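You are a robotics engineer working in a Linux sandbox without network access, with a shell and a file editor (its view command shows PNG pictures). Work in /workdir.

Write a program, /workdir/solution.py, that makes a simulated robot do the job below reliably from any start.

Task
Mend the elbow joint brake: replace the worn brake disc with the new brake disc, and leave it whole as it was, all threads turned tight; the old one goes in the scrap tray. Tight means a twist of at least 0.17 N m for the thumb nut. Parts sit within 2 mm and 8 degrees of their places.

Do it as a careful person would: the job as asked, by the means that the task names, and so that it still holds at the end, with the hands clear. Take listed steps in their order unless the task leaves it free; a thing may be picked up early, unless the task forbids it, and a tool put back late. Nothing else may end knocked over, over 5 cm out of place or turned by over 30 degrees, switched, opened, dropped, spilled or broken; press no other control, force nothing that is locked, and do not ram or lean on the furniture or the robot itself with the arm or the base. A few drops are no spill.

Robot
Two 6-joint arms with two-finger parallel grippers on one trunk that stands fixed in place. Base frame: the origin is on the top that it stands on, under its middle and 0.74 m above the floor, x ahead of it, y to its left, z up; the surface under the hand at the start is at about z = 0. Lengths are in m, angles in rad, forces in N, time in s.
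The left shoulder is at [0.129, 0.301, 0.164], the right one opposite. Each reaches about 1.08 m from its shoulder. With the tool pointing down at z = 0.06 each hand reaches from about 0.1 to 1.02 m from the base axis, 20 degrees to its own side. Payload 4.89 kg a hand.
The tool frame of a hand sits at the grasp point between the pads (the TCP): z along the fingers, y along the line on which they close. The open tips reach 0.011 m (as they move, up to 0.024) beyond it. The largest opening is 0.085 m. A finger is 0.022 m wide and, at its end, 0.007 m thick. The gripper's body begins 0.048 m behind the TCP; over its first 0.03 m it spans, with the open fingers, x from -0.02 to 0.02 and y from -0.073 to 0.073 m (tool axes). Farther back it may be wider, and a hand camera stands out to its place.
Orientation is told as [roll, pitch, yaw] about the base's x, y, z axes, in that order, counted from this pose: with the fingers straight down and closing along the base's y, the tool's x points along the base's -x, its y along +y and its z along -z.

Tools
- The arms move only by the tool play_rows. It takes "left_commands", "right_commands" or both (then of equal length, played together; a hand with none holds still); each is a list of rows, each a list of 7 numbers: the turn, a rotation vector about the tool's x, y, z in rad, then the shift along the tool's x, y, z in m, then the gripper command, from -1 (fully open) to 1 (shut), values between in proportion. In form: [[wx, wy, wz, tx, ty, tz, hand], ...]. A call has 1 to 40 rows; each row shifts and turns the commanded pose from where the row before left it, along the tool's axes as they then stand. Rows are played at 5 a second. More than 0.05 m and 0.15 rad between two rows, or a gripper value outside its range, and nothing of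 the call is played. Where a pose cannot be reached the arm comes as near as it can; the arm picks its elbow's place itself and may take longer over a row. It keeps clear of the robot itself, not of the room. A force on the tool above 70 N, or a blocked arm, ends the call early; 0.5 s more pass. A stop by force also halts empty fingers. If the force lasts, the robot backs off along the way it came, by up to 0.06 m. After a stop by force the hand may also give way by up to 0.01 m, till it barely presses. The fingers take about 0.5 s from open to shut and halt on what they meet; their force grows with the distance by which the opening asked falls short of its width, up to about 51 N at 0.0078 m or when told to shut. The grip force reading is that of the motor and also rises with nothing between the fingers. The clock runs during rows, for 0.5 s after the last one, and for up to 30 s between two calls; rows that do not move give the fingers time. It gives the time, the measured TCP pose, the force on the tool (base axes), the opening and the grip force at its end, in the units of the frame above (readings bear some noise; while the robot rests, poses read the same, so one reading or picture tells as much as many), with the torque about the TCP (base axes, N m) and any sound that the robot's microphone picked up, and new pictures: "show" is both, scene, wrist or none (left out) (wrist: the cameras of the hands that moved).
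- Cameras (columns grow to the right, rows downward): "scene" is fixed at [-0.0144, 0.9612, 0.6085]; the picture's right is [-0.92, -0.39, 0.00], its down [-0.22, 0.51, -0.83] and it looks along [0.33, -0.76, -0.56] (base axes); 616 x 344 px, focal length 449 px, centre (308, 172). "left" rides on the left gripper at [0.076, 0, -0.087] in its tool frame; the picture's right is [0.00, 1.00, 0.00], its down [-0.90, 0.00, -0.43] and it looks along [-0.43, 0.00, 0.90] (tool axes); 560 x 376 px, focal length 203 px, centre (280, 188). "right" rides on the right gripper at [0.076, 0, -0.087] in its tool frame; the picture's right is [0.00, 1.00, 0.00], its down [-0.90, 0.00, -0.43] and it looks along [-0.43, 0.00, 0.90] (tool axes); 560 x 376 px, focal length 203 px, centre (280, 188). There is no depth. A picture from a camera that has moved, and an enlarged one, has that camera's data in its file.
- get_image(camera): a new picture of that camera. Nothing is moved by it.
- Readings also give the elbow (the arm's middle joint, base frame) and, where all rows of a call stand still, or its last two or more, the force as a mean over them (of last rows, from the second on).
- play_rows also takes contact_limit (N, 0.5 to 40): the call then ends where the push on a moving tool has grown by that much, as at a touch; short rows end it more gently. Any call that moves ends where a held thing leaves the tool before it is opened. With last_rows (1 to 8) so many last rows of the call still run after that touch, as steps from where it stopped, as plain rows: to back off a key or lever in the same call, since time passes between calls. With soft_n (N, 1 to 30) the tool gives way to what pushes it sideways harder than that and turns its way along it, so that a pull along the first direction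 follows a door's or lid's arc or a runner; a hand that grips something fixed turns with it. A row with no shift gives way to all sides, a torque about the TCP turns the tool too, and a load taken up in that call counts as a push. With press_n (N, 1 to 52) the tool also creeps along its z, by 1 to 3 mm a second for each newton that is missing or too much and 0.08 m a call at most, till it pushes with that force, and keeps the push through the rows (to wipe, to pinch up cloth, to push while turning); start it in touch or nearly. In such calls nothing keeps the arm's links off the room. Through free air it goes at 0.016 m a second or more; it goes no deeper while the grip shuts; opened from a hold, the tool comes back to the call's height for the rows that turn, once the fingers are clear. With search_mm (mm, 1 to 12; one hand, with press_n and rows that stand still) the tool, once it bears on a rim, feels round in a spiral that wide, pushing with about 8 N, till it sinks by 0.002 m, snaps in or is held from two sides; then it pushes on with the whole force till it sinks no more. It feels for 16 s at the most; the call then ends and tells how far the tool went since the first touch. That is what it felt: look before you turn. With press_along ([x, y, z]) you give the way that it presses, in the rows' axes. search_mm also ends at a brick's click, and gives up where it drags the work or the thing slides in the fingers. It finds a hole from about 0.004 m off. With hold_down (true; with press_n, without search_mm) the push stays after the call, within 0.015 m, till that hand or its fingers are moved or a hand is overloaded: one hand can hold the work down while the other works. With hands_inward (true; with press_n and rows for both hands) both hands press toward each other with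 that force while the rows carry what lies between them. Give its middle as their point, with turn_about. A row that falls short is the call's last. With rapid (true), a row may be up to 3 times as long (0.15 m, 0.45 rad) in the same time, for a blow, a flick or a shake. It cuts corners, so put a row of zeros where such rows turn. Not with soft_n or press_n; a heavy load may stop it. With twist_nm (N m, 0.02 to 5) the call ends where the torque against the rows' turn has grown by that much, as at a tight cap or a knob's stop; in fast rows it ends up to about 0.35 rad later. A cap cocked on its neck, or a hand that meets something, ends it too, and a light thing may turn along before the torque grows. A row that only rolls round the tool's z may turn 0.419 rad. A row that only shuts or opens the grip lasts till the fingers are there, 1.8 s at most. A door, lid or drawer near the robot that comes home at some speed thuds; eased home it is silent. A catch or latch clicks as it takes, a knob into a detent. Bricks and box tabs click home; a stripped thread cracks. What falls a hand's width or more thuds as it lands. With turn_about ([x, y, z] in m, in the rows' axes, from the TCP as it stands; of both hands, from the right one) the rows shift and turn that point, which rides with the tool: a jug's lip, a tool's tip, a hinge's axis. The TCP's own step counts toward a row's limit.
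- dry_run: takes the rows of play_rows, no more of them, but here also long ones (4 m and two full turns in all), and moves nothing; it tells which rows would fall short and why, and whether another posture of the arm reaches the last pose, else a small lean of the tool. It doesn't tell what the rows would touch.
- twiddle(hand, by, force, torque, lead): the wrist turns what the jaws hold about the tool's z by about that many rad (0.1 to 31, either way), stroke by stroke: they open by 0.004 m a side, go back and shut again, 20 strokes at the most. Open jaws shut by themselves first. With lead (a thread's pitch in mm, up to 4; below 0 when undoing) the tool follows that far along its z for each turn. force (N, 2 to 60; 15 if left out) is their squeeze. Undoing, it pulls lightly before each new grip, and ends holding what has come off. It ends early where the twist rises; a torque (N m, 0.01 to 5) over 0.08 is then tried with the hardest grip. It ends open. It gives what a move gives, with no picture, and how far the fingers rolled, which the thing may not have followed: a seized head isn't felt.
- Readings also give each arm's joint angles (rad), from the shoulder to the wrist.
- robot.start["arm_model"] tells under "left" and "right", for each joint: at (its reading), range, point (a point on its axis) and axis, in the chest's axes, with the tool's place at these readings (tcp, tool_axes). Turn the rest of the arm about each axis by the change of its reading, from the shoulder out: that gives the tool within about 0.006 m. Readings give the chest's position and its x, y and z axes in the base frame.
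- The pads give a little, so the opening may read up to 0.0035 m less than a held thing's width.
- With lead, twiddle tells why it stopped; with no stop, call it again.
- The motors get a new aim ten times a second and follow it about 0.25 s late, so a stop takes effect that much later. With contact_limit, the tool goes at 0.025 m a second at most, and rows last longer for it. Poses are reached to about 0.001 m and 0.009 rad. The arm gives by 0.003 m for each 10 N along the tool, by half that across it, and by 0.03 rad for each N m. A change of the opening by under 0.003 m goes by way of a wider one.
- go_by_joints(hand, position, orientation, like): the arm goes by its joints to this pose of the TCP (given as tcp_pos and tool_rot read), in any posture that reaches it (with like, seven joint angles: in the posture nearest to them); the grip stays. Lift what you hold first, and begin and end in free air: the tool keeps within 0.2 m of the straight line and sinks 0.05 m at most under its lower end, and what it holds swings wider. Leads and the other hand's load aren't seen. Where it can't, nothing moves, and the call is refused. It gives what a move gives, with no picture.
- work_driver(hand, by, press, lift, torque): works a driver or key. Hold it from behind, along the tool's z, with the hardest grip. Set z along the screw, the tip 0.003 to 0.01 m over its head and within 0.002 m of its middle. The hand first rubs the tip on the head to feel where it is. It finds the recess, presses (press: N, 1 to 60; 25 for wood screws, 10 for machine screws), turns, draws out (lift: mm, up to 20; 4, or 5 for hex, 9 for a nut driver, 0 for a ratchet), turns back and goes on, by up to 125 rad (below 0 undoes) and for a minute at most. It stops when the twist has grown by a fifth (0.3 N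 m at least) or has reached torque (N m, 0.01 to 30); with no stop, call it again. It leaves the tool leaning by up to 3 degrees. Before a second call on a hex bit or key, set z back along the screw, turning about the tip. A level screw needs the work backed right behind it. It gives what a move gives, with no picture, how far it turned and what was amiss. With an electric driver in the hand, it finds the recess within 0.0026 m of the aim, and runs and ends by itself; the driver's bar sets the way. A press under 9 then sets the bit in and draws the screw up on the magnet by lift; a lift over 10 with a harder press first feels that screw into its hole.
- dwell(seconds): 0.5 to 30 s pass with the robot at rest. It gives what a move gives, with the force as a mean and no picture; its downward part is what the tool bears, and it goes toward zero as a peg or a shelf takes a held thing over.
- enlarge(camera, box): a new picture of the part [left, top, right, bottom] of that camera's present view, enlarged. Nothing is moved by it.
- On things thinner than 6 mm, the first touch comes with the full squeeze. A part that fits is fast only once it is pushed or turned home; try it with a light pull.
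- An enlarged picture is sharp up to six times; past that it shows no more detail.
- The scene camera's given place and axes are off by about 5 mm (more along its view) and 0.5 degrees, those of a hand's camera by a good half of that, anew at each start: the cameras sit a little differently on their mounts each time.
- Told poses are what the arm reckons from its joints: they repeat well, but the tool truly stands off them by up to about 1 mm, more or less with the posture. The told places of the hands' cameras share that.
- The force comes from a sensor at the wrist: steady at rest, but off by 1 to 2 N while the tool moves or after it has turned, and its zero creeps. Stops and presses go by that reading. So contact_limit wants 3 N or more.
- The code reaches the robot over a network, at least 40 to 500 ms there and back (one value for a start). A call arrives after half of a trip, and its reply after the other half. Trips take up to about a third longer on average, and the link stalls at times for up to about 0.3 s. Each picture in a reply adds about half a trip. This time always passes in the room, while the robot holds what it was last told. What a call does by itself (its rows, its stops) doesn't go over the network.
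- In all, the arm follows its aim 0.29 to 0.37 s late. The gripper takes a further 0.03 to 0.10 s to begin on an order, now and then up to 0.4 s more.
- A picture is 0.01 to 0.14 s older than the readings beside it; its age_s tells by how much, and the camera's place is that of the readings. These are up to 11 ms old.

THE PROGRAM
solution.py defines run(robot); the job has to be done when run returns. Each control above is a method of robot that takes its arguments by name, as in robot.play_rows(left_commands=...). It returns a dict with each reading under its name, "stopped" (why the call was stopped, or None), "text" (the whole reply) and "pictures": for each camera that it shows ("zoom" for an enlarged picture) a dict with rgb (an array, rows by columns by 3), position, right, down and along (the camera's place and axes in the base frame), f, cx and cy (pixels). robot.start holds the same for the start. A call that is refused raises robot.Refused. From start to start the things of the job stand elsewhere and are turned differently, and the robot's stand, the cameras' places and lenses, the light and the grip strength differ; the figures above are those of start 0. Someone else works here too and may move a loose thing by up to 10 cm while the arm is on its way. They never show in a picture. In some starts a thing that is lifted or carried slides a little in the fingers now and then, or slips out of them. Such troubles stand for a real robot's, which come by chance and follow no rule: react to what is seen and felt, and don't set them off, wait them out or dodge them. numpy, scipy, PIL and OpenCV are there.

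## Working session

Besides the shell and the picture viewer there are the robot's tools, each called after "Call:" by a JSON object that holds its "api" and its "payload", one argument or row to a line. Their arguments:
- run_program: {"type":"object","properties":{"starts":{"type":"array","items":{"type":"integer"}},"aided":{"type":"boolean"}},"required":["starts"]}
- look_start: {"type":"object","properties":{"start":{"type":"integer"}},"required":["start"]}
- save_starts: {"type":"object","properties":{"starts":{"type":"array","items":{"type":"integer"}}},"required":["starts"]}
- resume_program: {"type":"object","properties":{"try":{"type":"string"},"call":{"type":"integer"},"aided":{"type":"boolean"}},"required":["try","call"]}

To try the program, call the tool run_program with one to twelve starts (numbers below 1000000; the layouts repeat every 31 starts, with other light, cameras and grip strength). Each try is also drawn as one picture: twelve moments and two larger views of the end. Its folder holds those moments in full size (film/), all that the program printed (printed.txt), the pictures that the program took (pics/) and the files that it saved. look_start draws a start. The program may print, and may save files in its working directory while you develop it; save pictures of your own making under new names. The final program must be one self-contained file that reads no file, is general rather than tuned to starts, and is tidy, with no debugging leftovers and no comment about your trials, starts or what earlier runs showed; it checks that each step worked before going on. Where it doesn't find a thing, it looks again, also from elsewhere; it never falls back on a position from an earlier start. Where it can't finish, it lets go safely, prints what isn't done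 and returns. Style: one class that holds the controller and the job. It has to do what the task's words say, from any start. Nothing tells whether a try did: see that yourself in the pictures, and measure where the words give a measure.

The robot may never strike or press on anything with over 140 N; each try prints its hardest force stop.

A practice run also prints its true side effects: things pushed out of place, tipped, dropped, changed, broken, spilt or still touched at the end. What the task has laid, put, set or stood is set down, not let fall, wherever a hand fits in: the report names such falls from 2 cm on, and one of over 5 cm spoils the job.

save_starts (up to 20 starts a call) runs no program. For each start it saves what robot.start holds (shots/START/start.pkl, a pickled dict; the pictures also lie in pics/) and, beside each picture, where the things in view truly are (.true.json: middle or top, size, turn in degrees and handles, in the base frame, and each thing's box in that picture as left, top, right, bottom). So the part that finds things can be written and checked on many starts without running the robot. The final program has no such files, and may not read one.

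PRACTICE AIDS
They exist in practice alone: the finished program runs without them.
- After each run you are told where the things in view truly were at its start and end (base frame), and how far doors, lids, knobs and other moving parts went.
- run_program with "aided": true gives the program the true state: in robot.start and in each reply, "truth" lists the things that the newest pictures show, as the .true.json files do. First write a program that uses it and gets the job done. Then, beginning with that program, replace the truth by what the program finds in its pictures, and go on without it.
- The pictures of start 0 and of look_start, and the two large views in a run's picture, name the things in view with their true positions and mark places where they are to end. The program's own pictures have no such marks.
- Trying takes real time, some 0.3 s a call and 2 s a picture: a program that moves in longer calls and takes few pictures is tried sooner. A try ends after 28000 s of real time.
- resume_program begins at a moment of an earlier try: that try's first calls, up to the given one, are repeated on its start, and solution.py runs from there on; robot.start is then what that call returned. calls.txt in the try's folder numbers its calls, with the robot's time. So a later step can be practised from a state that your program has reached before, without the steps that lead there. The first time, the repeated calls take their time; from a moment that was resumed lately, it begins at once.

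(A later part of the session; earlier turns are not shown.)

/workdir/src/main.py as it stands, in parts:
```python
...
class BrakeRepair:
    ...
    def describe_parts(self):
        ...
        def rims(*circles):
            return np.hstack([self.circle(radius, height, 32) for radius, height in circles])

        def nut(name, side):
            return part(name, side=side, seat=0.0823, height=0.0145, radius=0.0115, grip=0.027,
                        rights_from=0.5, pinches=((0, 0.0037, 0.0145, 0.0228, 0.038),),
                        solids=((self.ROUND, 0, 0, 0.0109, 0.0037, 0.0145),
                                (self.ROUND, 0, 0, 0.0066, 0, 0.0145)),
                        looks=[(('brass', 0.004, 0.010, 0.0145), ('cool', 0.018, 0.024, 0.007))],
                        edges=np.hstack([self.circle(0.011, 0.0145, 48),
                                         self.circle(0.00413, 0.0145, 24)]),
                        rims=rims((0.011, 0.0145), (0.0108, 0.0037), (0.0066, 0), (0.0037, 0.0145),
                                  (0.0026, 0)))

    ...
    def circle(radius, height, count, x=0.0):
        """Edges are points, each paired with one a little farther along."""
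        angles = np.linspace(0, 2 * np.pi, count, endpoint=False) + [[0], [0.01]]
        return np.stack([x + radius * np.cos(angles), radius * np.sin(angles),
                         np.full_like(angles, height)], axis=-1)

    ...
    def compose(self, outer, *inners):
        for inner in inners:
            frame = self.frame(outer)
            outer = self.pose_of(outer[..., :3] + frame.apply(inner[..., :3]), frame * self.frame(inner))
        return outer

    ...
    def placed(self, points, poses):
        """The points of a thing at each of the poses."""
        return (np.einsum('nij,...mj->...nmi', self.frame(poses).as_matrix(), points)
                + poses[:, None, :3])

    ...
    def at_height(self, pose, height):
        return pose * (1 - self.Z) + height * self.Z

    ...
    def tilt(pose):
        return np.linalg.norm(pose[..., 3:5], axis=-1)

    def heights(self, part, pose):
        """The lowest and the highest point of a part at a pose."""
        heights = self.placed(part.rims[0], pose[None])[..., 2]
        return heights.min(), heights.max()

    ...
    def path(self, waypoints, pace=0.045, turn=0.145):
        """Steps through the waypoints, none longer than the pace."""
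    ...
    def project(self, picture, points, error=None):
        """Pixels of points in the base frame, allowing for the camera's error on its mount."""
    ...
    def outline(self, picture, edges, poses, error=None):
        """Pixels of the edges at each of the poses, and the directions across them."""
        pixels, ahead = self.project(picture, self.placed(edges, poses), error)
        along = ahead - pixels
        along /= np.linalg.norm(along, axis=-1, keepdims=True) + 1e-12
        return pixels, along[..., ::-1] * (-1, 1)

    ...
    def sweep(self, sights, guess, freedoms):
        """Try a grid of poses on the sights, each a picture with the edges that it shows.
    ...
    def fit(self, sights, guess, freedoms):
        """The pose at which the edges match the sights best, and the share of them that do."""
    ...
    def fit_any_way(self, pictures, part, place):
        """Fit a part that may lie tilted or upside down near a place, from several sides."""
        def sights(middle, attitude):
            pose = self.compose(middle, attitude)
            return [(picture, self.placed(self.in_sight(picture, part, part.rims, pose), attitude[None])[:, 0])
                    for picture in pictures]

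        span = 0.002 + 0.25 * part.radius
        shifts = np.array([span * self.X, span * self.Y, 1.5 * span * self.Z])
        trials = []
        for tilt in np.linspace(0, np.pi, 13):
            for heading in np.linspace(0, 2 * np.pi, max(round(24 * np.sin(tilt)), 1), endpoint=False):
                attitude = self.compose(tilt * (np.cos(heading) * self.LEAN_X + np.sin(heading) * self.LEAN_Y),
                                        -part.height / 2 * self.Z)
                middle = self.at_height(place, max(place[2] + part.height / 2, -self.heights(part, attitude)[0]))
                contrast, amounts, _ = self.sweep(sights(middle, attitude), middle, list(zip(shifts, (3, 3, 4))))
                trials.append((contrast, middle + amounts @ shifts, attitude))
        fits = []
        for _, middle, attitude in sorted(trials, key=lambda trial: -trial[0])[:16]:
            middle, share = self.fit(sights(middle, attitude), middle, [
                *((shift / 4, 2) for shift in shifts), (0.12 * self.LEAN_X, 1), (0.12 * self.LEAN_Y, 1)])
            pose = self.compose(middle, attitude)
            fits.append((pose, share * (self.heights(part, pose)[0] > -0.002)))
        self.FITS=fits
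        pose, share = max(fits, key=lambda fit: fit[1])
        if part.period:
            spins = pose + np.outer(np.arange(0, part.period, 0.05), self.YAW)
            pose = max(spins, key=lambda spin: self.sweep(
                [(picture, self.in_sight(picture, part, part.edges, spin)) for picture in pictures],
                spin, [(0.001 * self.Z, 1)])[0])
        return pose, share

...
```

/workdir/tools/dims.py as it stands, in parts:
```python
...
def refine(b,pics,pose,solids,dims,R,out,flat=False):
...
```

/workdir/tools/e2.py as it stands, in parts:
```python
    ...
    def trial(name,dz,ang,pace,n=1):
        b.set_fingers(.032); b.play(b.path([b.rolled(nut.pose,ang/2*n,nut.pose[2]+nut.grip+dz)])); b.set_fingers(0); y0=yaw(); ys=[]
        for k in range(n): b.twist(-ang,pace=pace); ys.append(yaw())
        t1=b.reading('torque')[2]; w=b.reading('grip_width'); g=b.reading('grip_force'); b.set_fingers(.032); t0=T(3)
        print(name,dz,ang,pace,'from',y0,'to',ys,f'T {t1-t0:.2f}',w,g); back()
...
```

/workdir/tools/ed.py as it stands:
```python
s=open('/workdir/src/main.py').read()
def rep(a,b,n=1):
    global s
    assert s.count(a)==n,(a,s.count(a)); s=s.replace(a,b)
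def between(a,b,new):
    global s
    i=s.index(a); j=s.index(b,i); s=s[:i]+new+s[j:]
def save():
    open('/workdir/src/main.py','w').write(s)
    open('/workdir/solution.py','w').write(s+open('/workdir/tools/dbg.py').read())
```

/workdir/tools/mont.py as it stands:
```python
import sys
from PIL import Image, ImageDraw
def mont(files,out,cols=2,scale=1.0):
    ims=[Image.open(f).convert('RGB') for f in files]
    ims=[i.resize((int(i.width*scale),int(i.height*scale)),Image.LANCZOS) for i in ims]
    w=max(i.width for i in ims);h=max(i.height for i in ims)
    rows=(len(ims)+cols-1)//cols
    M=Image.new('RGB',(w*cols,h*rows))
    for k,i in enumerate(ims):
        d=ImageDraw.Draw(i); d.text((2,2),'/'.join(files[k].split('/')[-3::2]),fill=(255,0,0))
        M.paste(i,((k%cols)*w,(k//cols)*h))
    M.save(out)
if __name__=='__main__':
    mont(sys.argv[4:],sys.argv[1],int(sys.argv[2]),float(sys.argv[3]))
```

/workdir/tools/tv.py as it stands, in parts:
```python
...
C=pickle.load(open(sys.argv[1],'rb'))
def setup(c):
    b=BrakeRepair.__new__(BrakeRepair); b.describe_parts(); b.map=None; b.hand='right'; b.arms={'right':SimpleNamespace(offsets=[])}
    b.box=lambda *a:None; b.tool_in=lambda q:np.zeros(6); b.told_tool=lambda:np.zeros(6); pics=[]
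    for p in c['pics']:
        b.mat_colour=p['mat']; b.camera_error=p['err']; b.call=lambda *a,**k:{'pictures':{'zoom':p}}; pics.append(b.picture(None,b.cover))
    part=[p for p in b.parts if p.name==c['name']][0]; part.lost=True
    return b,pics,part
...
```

View /workdir/v/a.png

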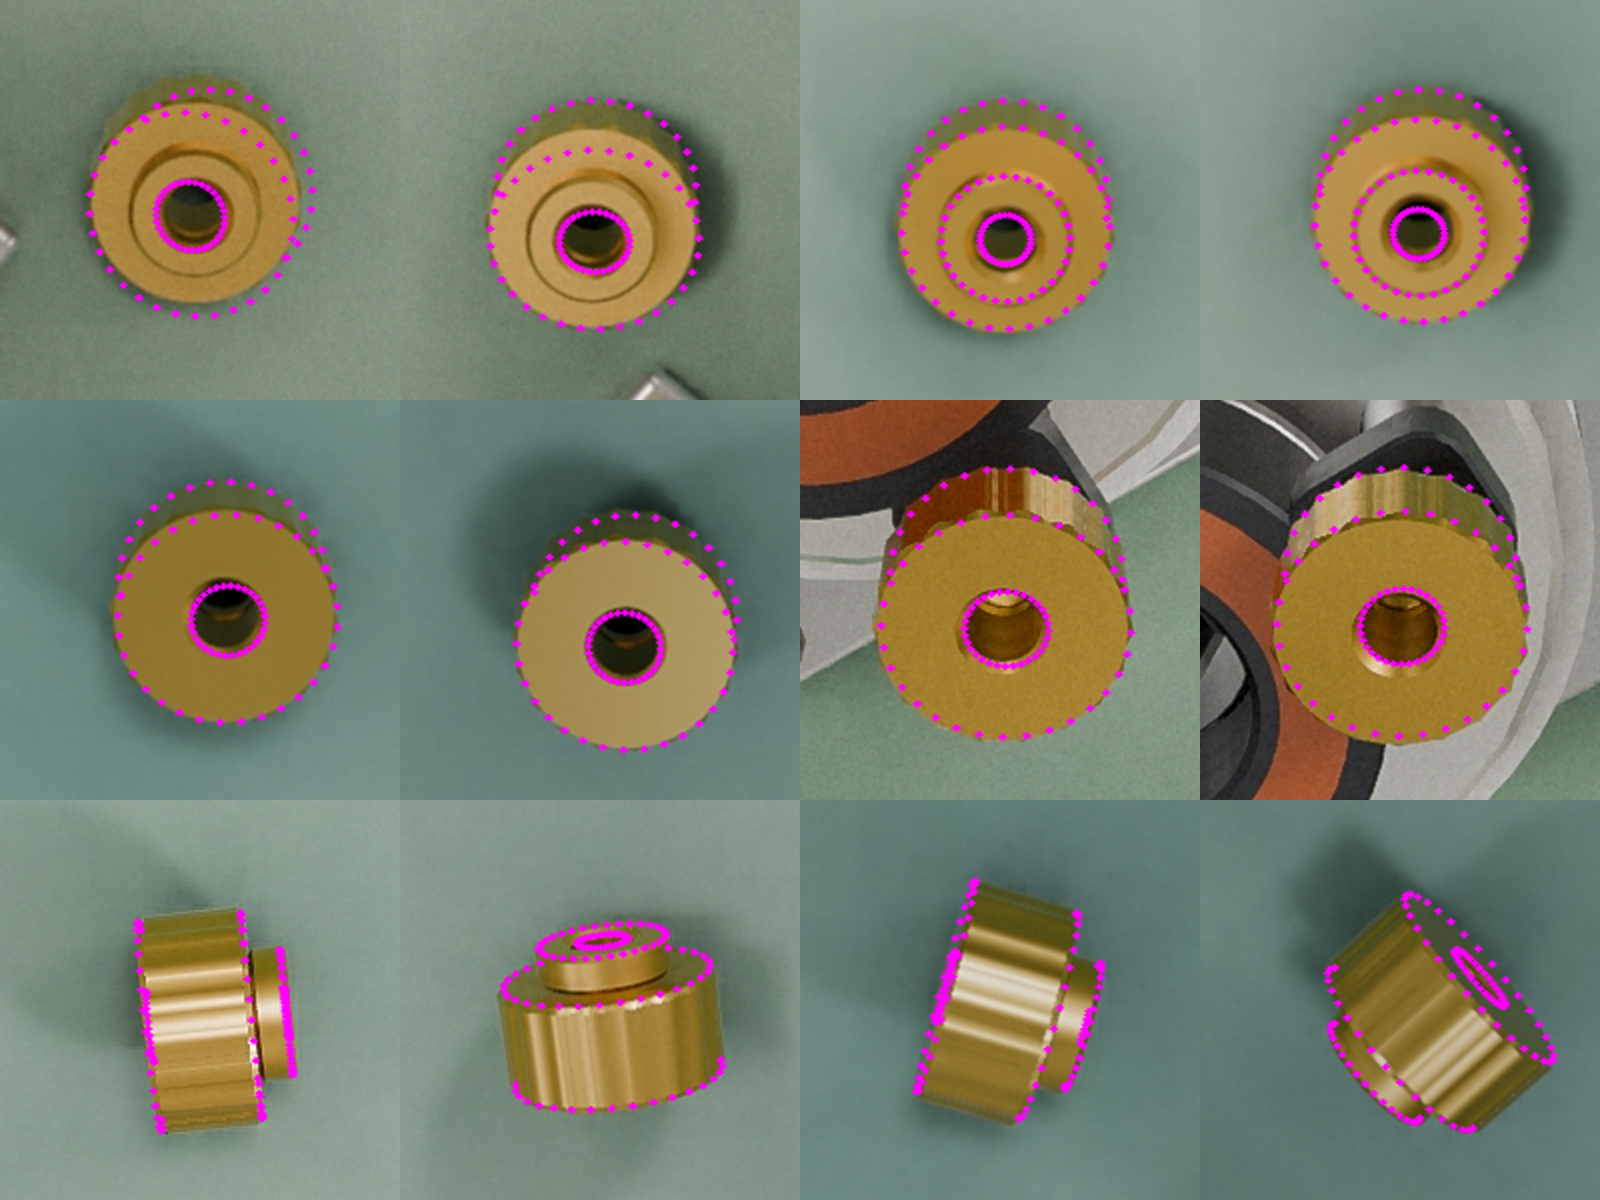

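```bash
cd /workdir && cat > tools/d2.py <<'E'
import sys; sys.path[:0]=['tools','.']; sys.argv=['x','v/cases.pkl']
from tv import *
import dims
nut=((2,0,0,.0106,.0037,.0145),(2,0,0,.0064,0,.0145)); out=[]
for k in(9,21):
    b,pics,part=setup(C[k]); c=C[k]['centre']
    dims.refine(b,pics,np.array([c[0],c[1]+.0005,.0148,np.pi,0,0]),nut,[(.0108,.0037),(.011,.0145),(.0066,0),(.003,0)],.0115,out,True)
for k in(1,):
    b,pics,part=setup(C[k]); c=C[k]['centre']
    dims.refine(b,pics,np.array([c[0],c[1]+.0005,0,0,0,0]),nut,[(.0108,.0037),(.011,.0145),(.004,.0145)],.0115,out,True)
b,pics,part=setup(C[22]); c=C[22]['centre']
dims.refine(b,pics,np.array([c[0],c[1]+.0005,.0823,0,0,0]),nut,[(.0108,.0037),(.011,.0145),(.004,.0145)],.0115,out,True)
ims=[cv2.resize(i[113:413,242:542],(400,400)) for i in out]
cv2.imwrite('v/a.png',np.vstack([np.hstack(ims[:4]),np.hstack(ims[4:])])[...,::-1])
b,pics,part=setup(C[9]); pose,share=b.fit_any_way(pics,part,np.array([.316,-.024,-.004,0,0,0]))
print([(int(np.degrees(b.tilt(p))),round(float(s),2)) for p,s in b.FITS])
E
python tools/d2.py; grep -h -m2 "nut.*TRUE" runs/022_start12/log.txt | cut -c1-200
```

```text
pose [315.5 -24.5  14.8] 180.0
   [11.06  3.69] [(0.85, 96), (0.91, 96), (0.97, 96)]
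   [11.4  12.96] [(0.66, 61), (0.66, 61), (0.56, 61)]
   [6.5  0.25] [(0.92, 96), (0.72, 96), (0.62, 96)]
   [ 3.91 -0.38] [(0.76, 96), (0.67, 96), (0.77, 96)]
pose [294.7 143.5  14.8] 180.0
   [11.16  4.55] [(0.97, 96), (0.8, 96), (0.84, 96)]
   [11.41 13.44] [(0.48, 60), (0.66, 61), (0.62, 61)]
   [6.93 1.61] [(0.58, 96), (0.36, 96), (0.34, 96)]
   [3.07 0.82] [(0.84, 96), (0.88, 96), (0.77, 96)]
pose [483.1 286.    0. ] 0.0
   [11.25  3.91] [(0.64, 58), (0.6, 58), (0.69, 58)]
   [11.16 13.92] [(0.74, 96), (0.74, 96), (0.8, 96)]
   [ 3.77 15.41] [(0.65, 96), (0.62, 96), (0.59, 96)]
pose [273.2 311.7  82.3] 0.0
   [10.78  2.83] [(0.57, 54), (0.57, 53), (0.56, 55)]
   [11.   14.85] [(0.82, 96), (0.73, 96), (0.76, 96)]
   [ 4.03 15.25] [(0.89, 96), (0.55, 96), (0.97, 96)]
[(1, 0.0), (14, 0.39), (7, 0.0), (1, 0.0), (1, 0.0), (2, 0.0), (1, 0.0), (13, 0.36), (13, 0.37), (14, 0.41), (12, 0.0), (15, 0.38), (15, 0.42), (15, 0.0), (15, 0.0), (13, 0.39)]
DROP first thumb nut from joint [-11.0, -84.0, 106.0] TRUE [0.323, 0.261, 0.09] y-90.0 t0 [0.082, 0.097]
   ANY 155 first thumb nut from [494.0, 224.0, 8.0] mid [487.4, 227.4, 21.3] tilt 114 share 0.34 8.6s TRUE [0.323, 0.261, 0.09] y-90.0 t0 [0.082, 0.097]
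```

View /workdir/v/a.png

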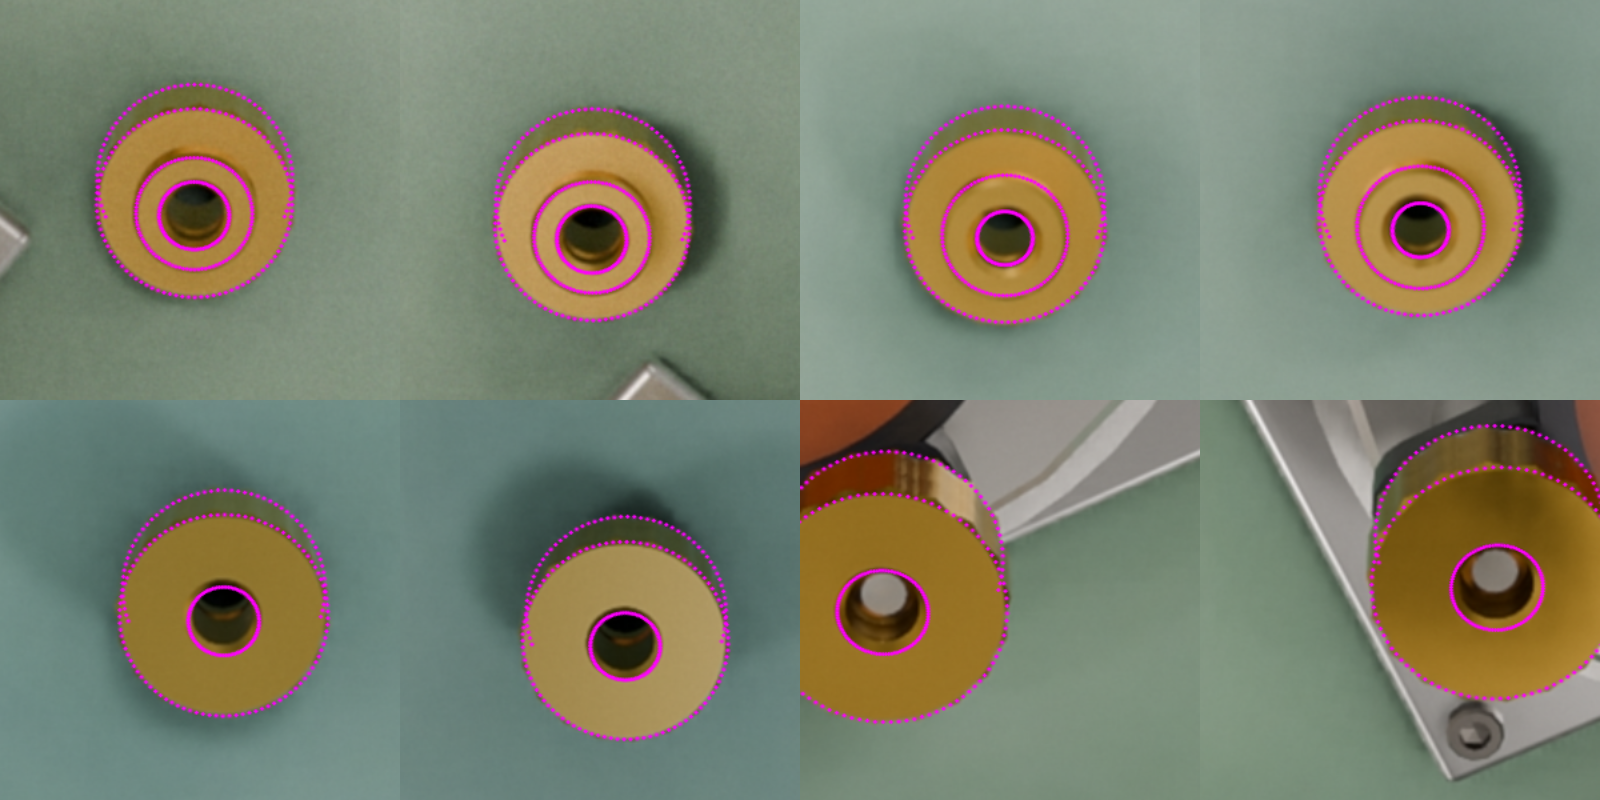

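```bash
cd /workdir && python - <<'E'
import sys; sys.path.insert(0,'tools')
from ed import *
rep('''rims=rims((0.011, 0.0145), (0.0108, 0.0037), (0.0066, 0), (0.0037, 0.0145),
                                  (0.0026, 0)))''','''rims=rims((0.0111, 0.0145), (0.011, 0.0037), (0.0066, 0), (0.004, 0.0148),
                                  (0.0033, 0)))''')
between("        span = 0.002 + 0.25 * part.radius\n","        self.FITS=fits",'''        def rough(tilt, heading):
            attitude = self.compose(tilt * (np.cos(heading) * self.LEAN_X + np.sin(heading) * self.LEAN_Y),
                                    -part.height / 2 * self.Z)
            middle = self.at_height(place, max(place[2] + part.height / 2, -self.heights(part, attitude)[0]))
            contrast, amounts, _ = self.sweep(sights(middle, attitude), middle, list(zip(shifts, (3, 3, 4))))
            return contrast, middle + amounts @ shifts, attitude

        shifts = (0.002 + 0.25 * part.radius) * np.array([self.X, self.Y, 1.5 * self.Z])
        fine = [*((shift / 4, 2) for shift in shifts), (0.12 * self.LEAN_X, 1), (0.12 * self.LEAN_Y, 1)]
        fits = []
        for tilt in np.linspace(0, np.pi, 13):
            headings = np.linspace(0, 2 * np.pi, max(round(24 * np.sin(tilt)), 1), endpoint=False)
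            trials = sorted((rough(tilt, heading) for heading in headings), key=lambda trial: -trial[0])
            for _, middle, attitude in trials[:2]:
                middle, share = self.fit(sights(middle, attitude), middle, fine)
                pose = self.compose(middle, attitude)
                fits.append((pose, share * (self.heights(part, pose)[0] > -0.002)))
''')
save()
E
OMP_NUM_THREADS=1 python tools/tv.py v/cases.pkl | cut -c1-130
```

```text
 0 thumb nut t 90 got  92 e=[-0.1, 0.2, -1.0] start=[1, -1, -6] 0.90 share 0.52 next 0.34 14s 
 1 thumb nut t  0 got   1 e=[0.2, 1.0, -1.1] start=[0, 0, -2] 0.98 share 0.60 next 0.34 14s 
 2 worn disc t  0 got   1 e=[0.2, 1.0, -0.4] start=[0, 1, -1] 0.75 share 0.61 next 0.46 12s 
 3 cover     t  0 got   0 e=[0.2, 0.1, -0.4] start=[-3, 3, -15] 0.53 share 0.70 next 0.22 12s 
 4 thumb nut t  0 got   1 e=[0.7, -0.1, -1.2] start=[1, 0, -2] 0.84 share 0.51 next 0.39 14s 
 5 worn disc t 29 got  28 e=[1.3, 0.1, -1.6] start=[5, 3, -5] 0.54 share 0.66 next 0.54 12s 
 6 thumb nut t 90 got  89 e=[0.7, 0.4, -1.0] start=[0, 0, -9] 0.91 share 0.60 next 0.30 14s 
 7 magnet    t  0 got   1 e=[1.5, -0.1, 0.0] start=[0, 1, -1] 0.83 share 0.75 next 0.58 13s 
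 8 cover     t  0 got   0 e=[0.6, 0.0, -0.6] start=[-4, 1, -1] 0.78 share 0.83 next 0.00 12s 
 9 thumb nut t180 got 180 e=[0.5, -0.5, -0.4] start=[1, 0, -5] 0.96 share 0.62 next 0.43 13s 
10 worn disc t165 got 165 e=[0.3, -0.6, -0.1] start=[-1, 2, 10] 0.54 share 0.73 next 0.44 12s 
11 new disc  t 16 got  16 e=[0.1, -0.1, -0.3] start=[0, 0, 1] 0.84 share 0.73 next 0.59 11s 
12 cover     t 90 got  89 e=[0.8, -0.3, 0.9] start=[-2, 1, -15] 0.60 share 0.49 next 0.42 12s 
13 worn disc t 17 got  16 e=[-0.0, -0.2, 0.0] start=[-1, -1, 1] 0.72 share 0.67 next 0.57 11s 
14 new disc  t  0 got   1 e=[0.2, -0.5, -0.1] start=[0, -1, 2] 0.97 share 0.77 next 0.41 12s 
15 magnet    t  0 got   1 e=[0.1, -0.9, 0.2] start=[-1, -1, -1] 0.82 share 0.78 next 0.63 14s 
16 worn disc t 25 got  25 e=[-0.1, 0.0, -0.3] start=[-2, -5, 9] 0.66 share 0.46 next 0.42 12s 
17 new disc  t  0 got   2 e=[0.0, 0.5, -0.6] start=[-1, 1, -1] 0.96 share 0.65 next 0.00 12s 
18 magnet    t  0 got   2 e=[-0.3, 0.5, -0.6] start=[1, 1, -1] 0.87 share 0.55 next 0.32 14s 
19 magnet    t  0 got   3 e=[0.0, 0.6, 0.6] start=[-1, 1, -1] 0.82 share 0.60 next 0.00 14s 
20 magnet    t  0 got   2 e=[0.0, 0.8, 0.1] start=[0, 0, -1] 0.82 share 0.57 next 0.21 14s 
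21 thumb nut t180 got 178 e=[-0.3, 0.6, -1.0] start=[-1, 0, -5] 0.99 share 0.58 next 0.00 13s 
22 thumb nut t  0 got   1 e=[0.3, 0.7, -0.2] start=[1, 1, -1] 0.81 share 0.67 next 0.40 14s 
23 new disc  t180 got 180 e=[0.4, -1.0, -0.1] start=[0, -1, 2] 0.95 share 0.87 next 0.48 12s 
24 magnet    t  0 got   1 e=[1.4, 0.1, -0.4] start=[1, 0, -1] 0.88 share 0.83 next 0.67 14s 
25 new disc  t  0 got   1 e=[0.5, 0.1, 0.1] start=[2, 1, -1] 0.96 share 0.74 next 0.45 12s 
26 new disc  t  0 got   1 e=[0.7, -0.5, -0.1] start=[0, 0, -1] 0.97 share 0.69 next 0.00 12s 
27 new disc  t 10 got   8 e=[1.0, -0.3, -1.2] start=[2, 1, -3] 0.94 share 0.73 next 0.43 12s 
28 cover     t180 got 180 e=[-0.5, 0.9, -0.7] start=[6, 10, 26] 0.54 share 0.76 next 0.45 12s 
29 cover     t180 got 180 e=[-0.3, 1.0, -1.0] start=[4, 5, 17] 0.66 share 0.84 next 0.36 12s 
30 cover     t  0 got   0 e=[0.5, -0.3, 0.5] start=[-4, -3, 1] 0.70 share 0.75 next 0.26 11s 
31 magnet    t 64 got  64 e=[-0.1, -1.3, -0.8] start=[2, -4, -17] 0.73 share 0.57 next 0.37 13s 
32 magnet    t180 got 180 e=[0.3, -0.2, -1.6] start=[1, -1, -4] 0.54 share 0.52 next 0.00 14s 
```

```bash
cd /workdir && python tools/mont.py v/a.png 2 0.6 v/case31.png v/case32.png v/case7.png v/case12.png
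```

```text
(no output)
```

View /workdir/v/a.png

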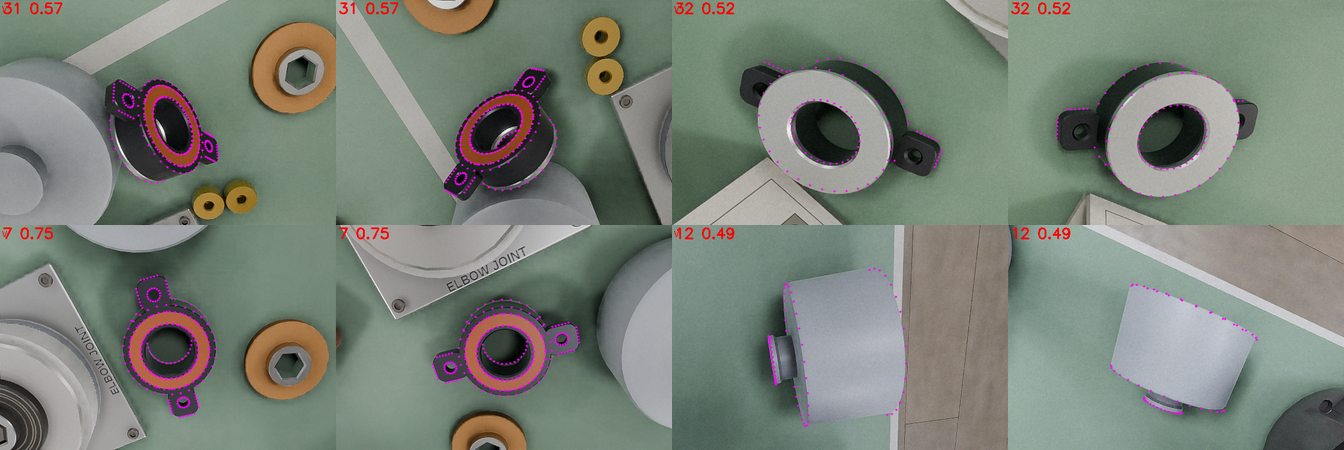

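```bash
cd /workdir && cat > tools/d3.py <<'E'
import sys; sys.path[:0]=['tools','.']; sys.argv=['x','v/cases.pkl']
from tv import *
b,pics,part=setup(C[12]); pose,share=b.fit_any_way(pics,part,np.array([.024,.22,-.001,0,0,0])); ims=[]
E=np.hstack([b.circle(r,h,48) for r,h in((.018,.0766),(.018,.072),(.014,.0596),(.0517,.0596))])
for p in pics:
    s=4; c=b.project(p,b.placed(np.array([[0,0,.068]]),pose[None])[0,0]).astype(int)
    im=cv2.resize(cv2.getRectSubPix(p['rgb'],(130,130),(float(c[0]),float(c[1]))),None,fx=s,fy=s,interpolation=cv2.INTER_CUBIC)
    for u in b.outline(p,E,pose[None])[0][0]: cv2.circle(im,tuple(int(x) for x in np.round(((u-c+65)*s-.5)*16)),16,(255,0,255),-1,cv2.LINE_AA,4)
    ims.append(im)
cv2.imwrite('v/a.png',np.hstack(ims)[...,::-1])
E
python tools/d3.py
```

```text
(no output)
```

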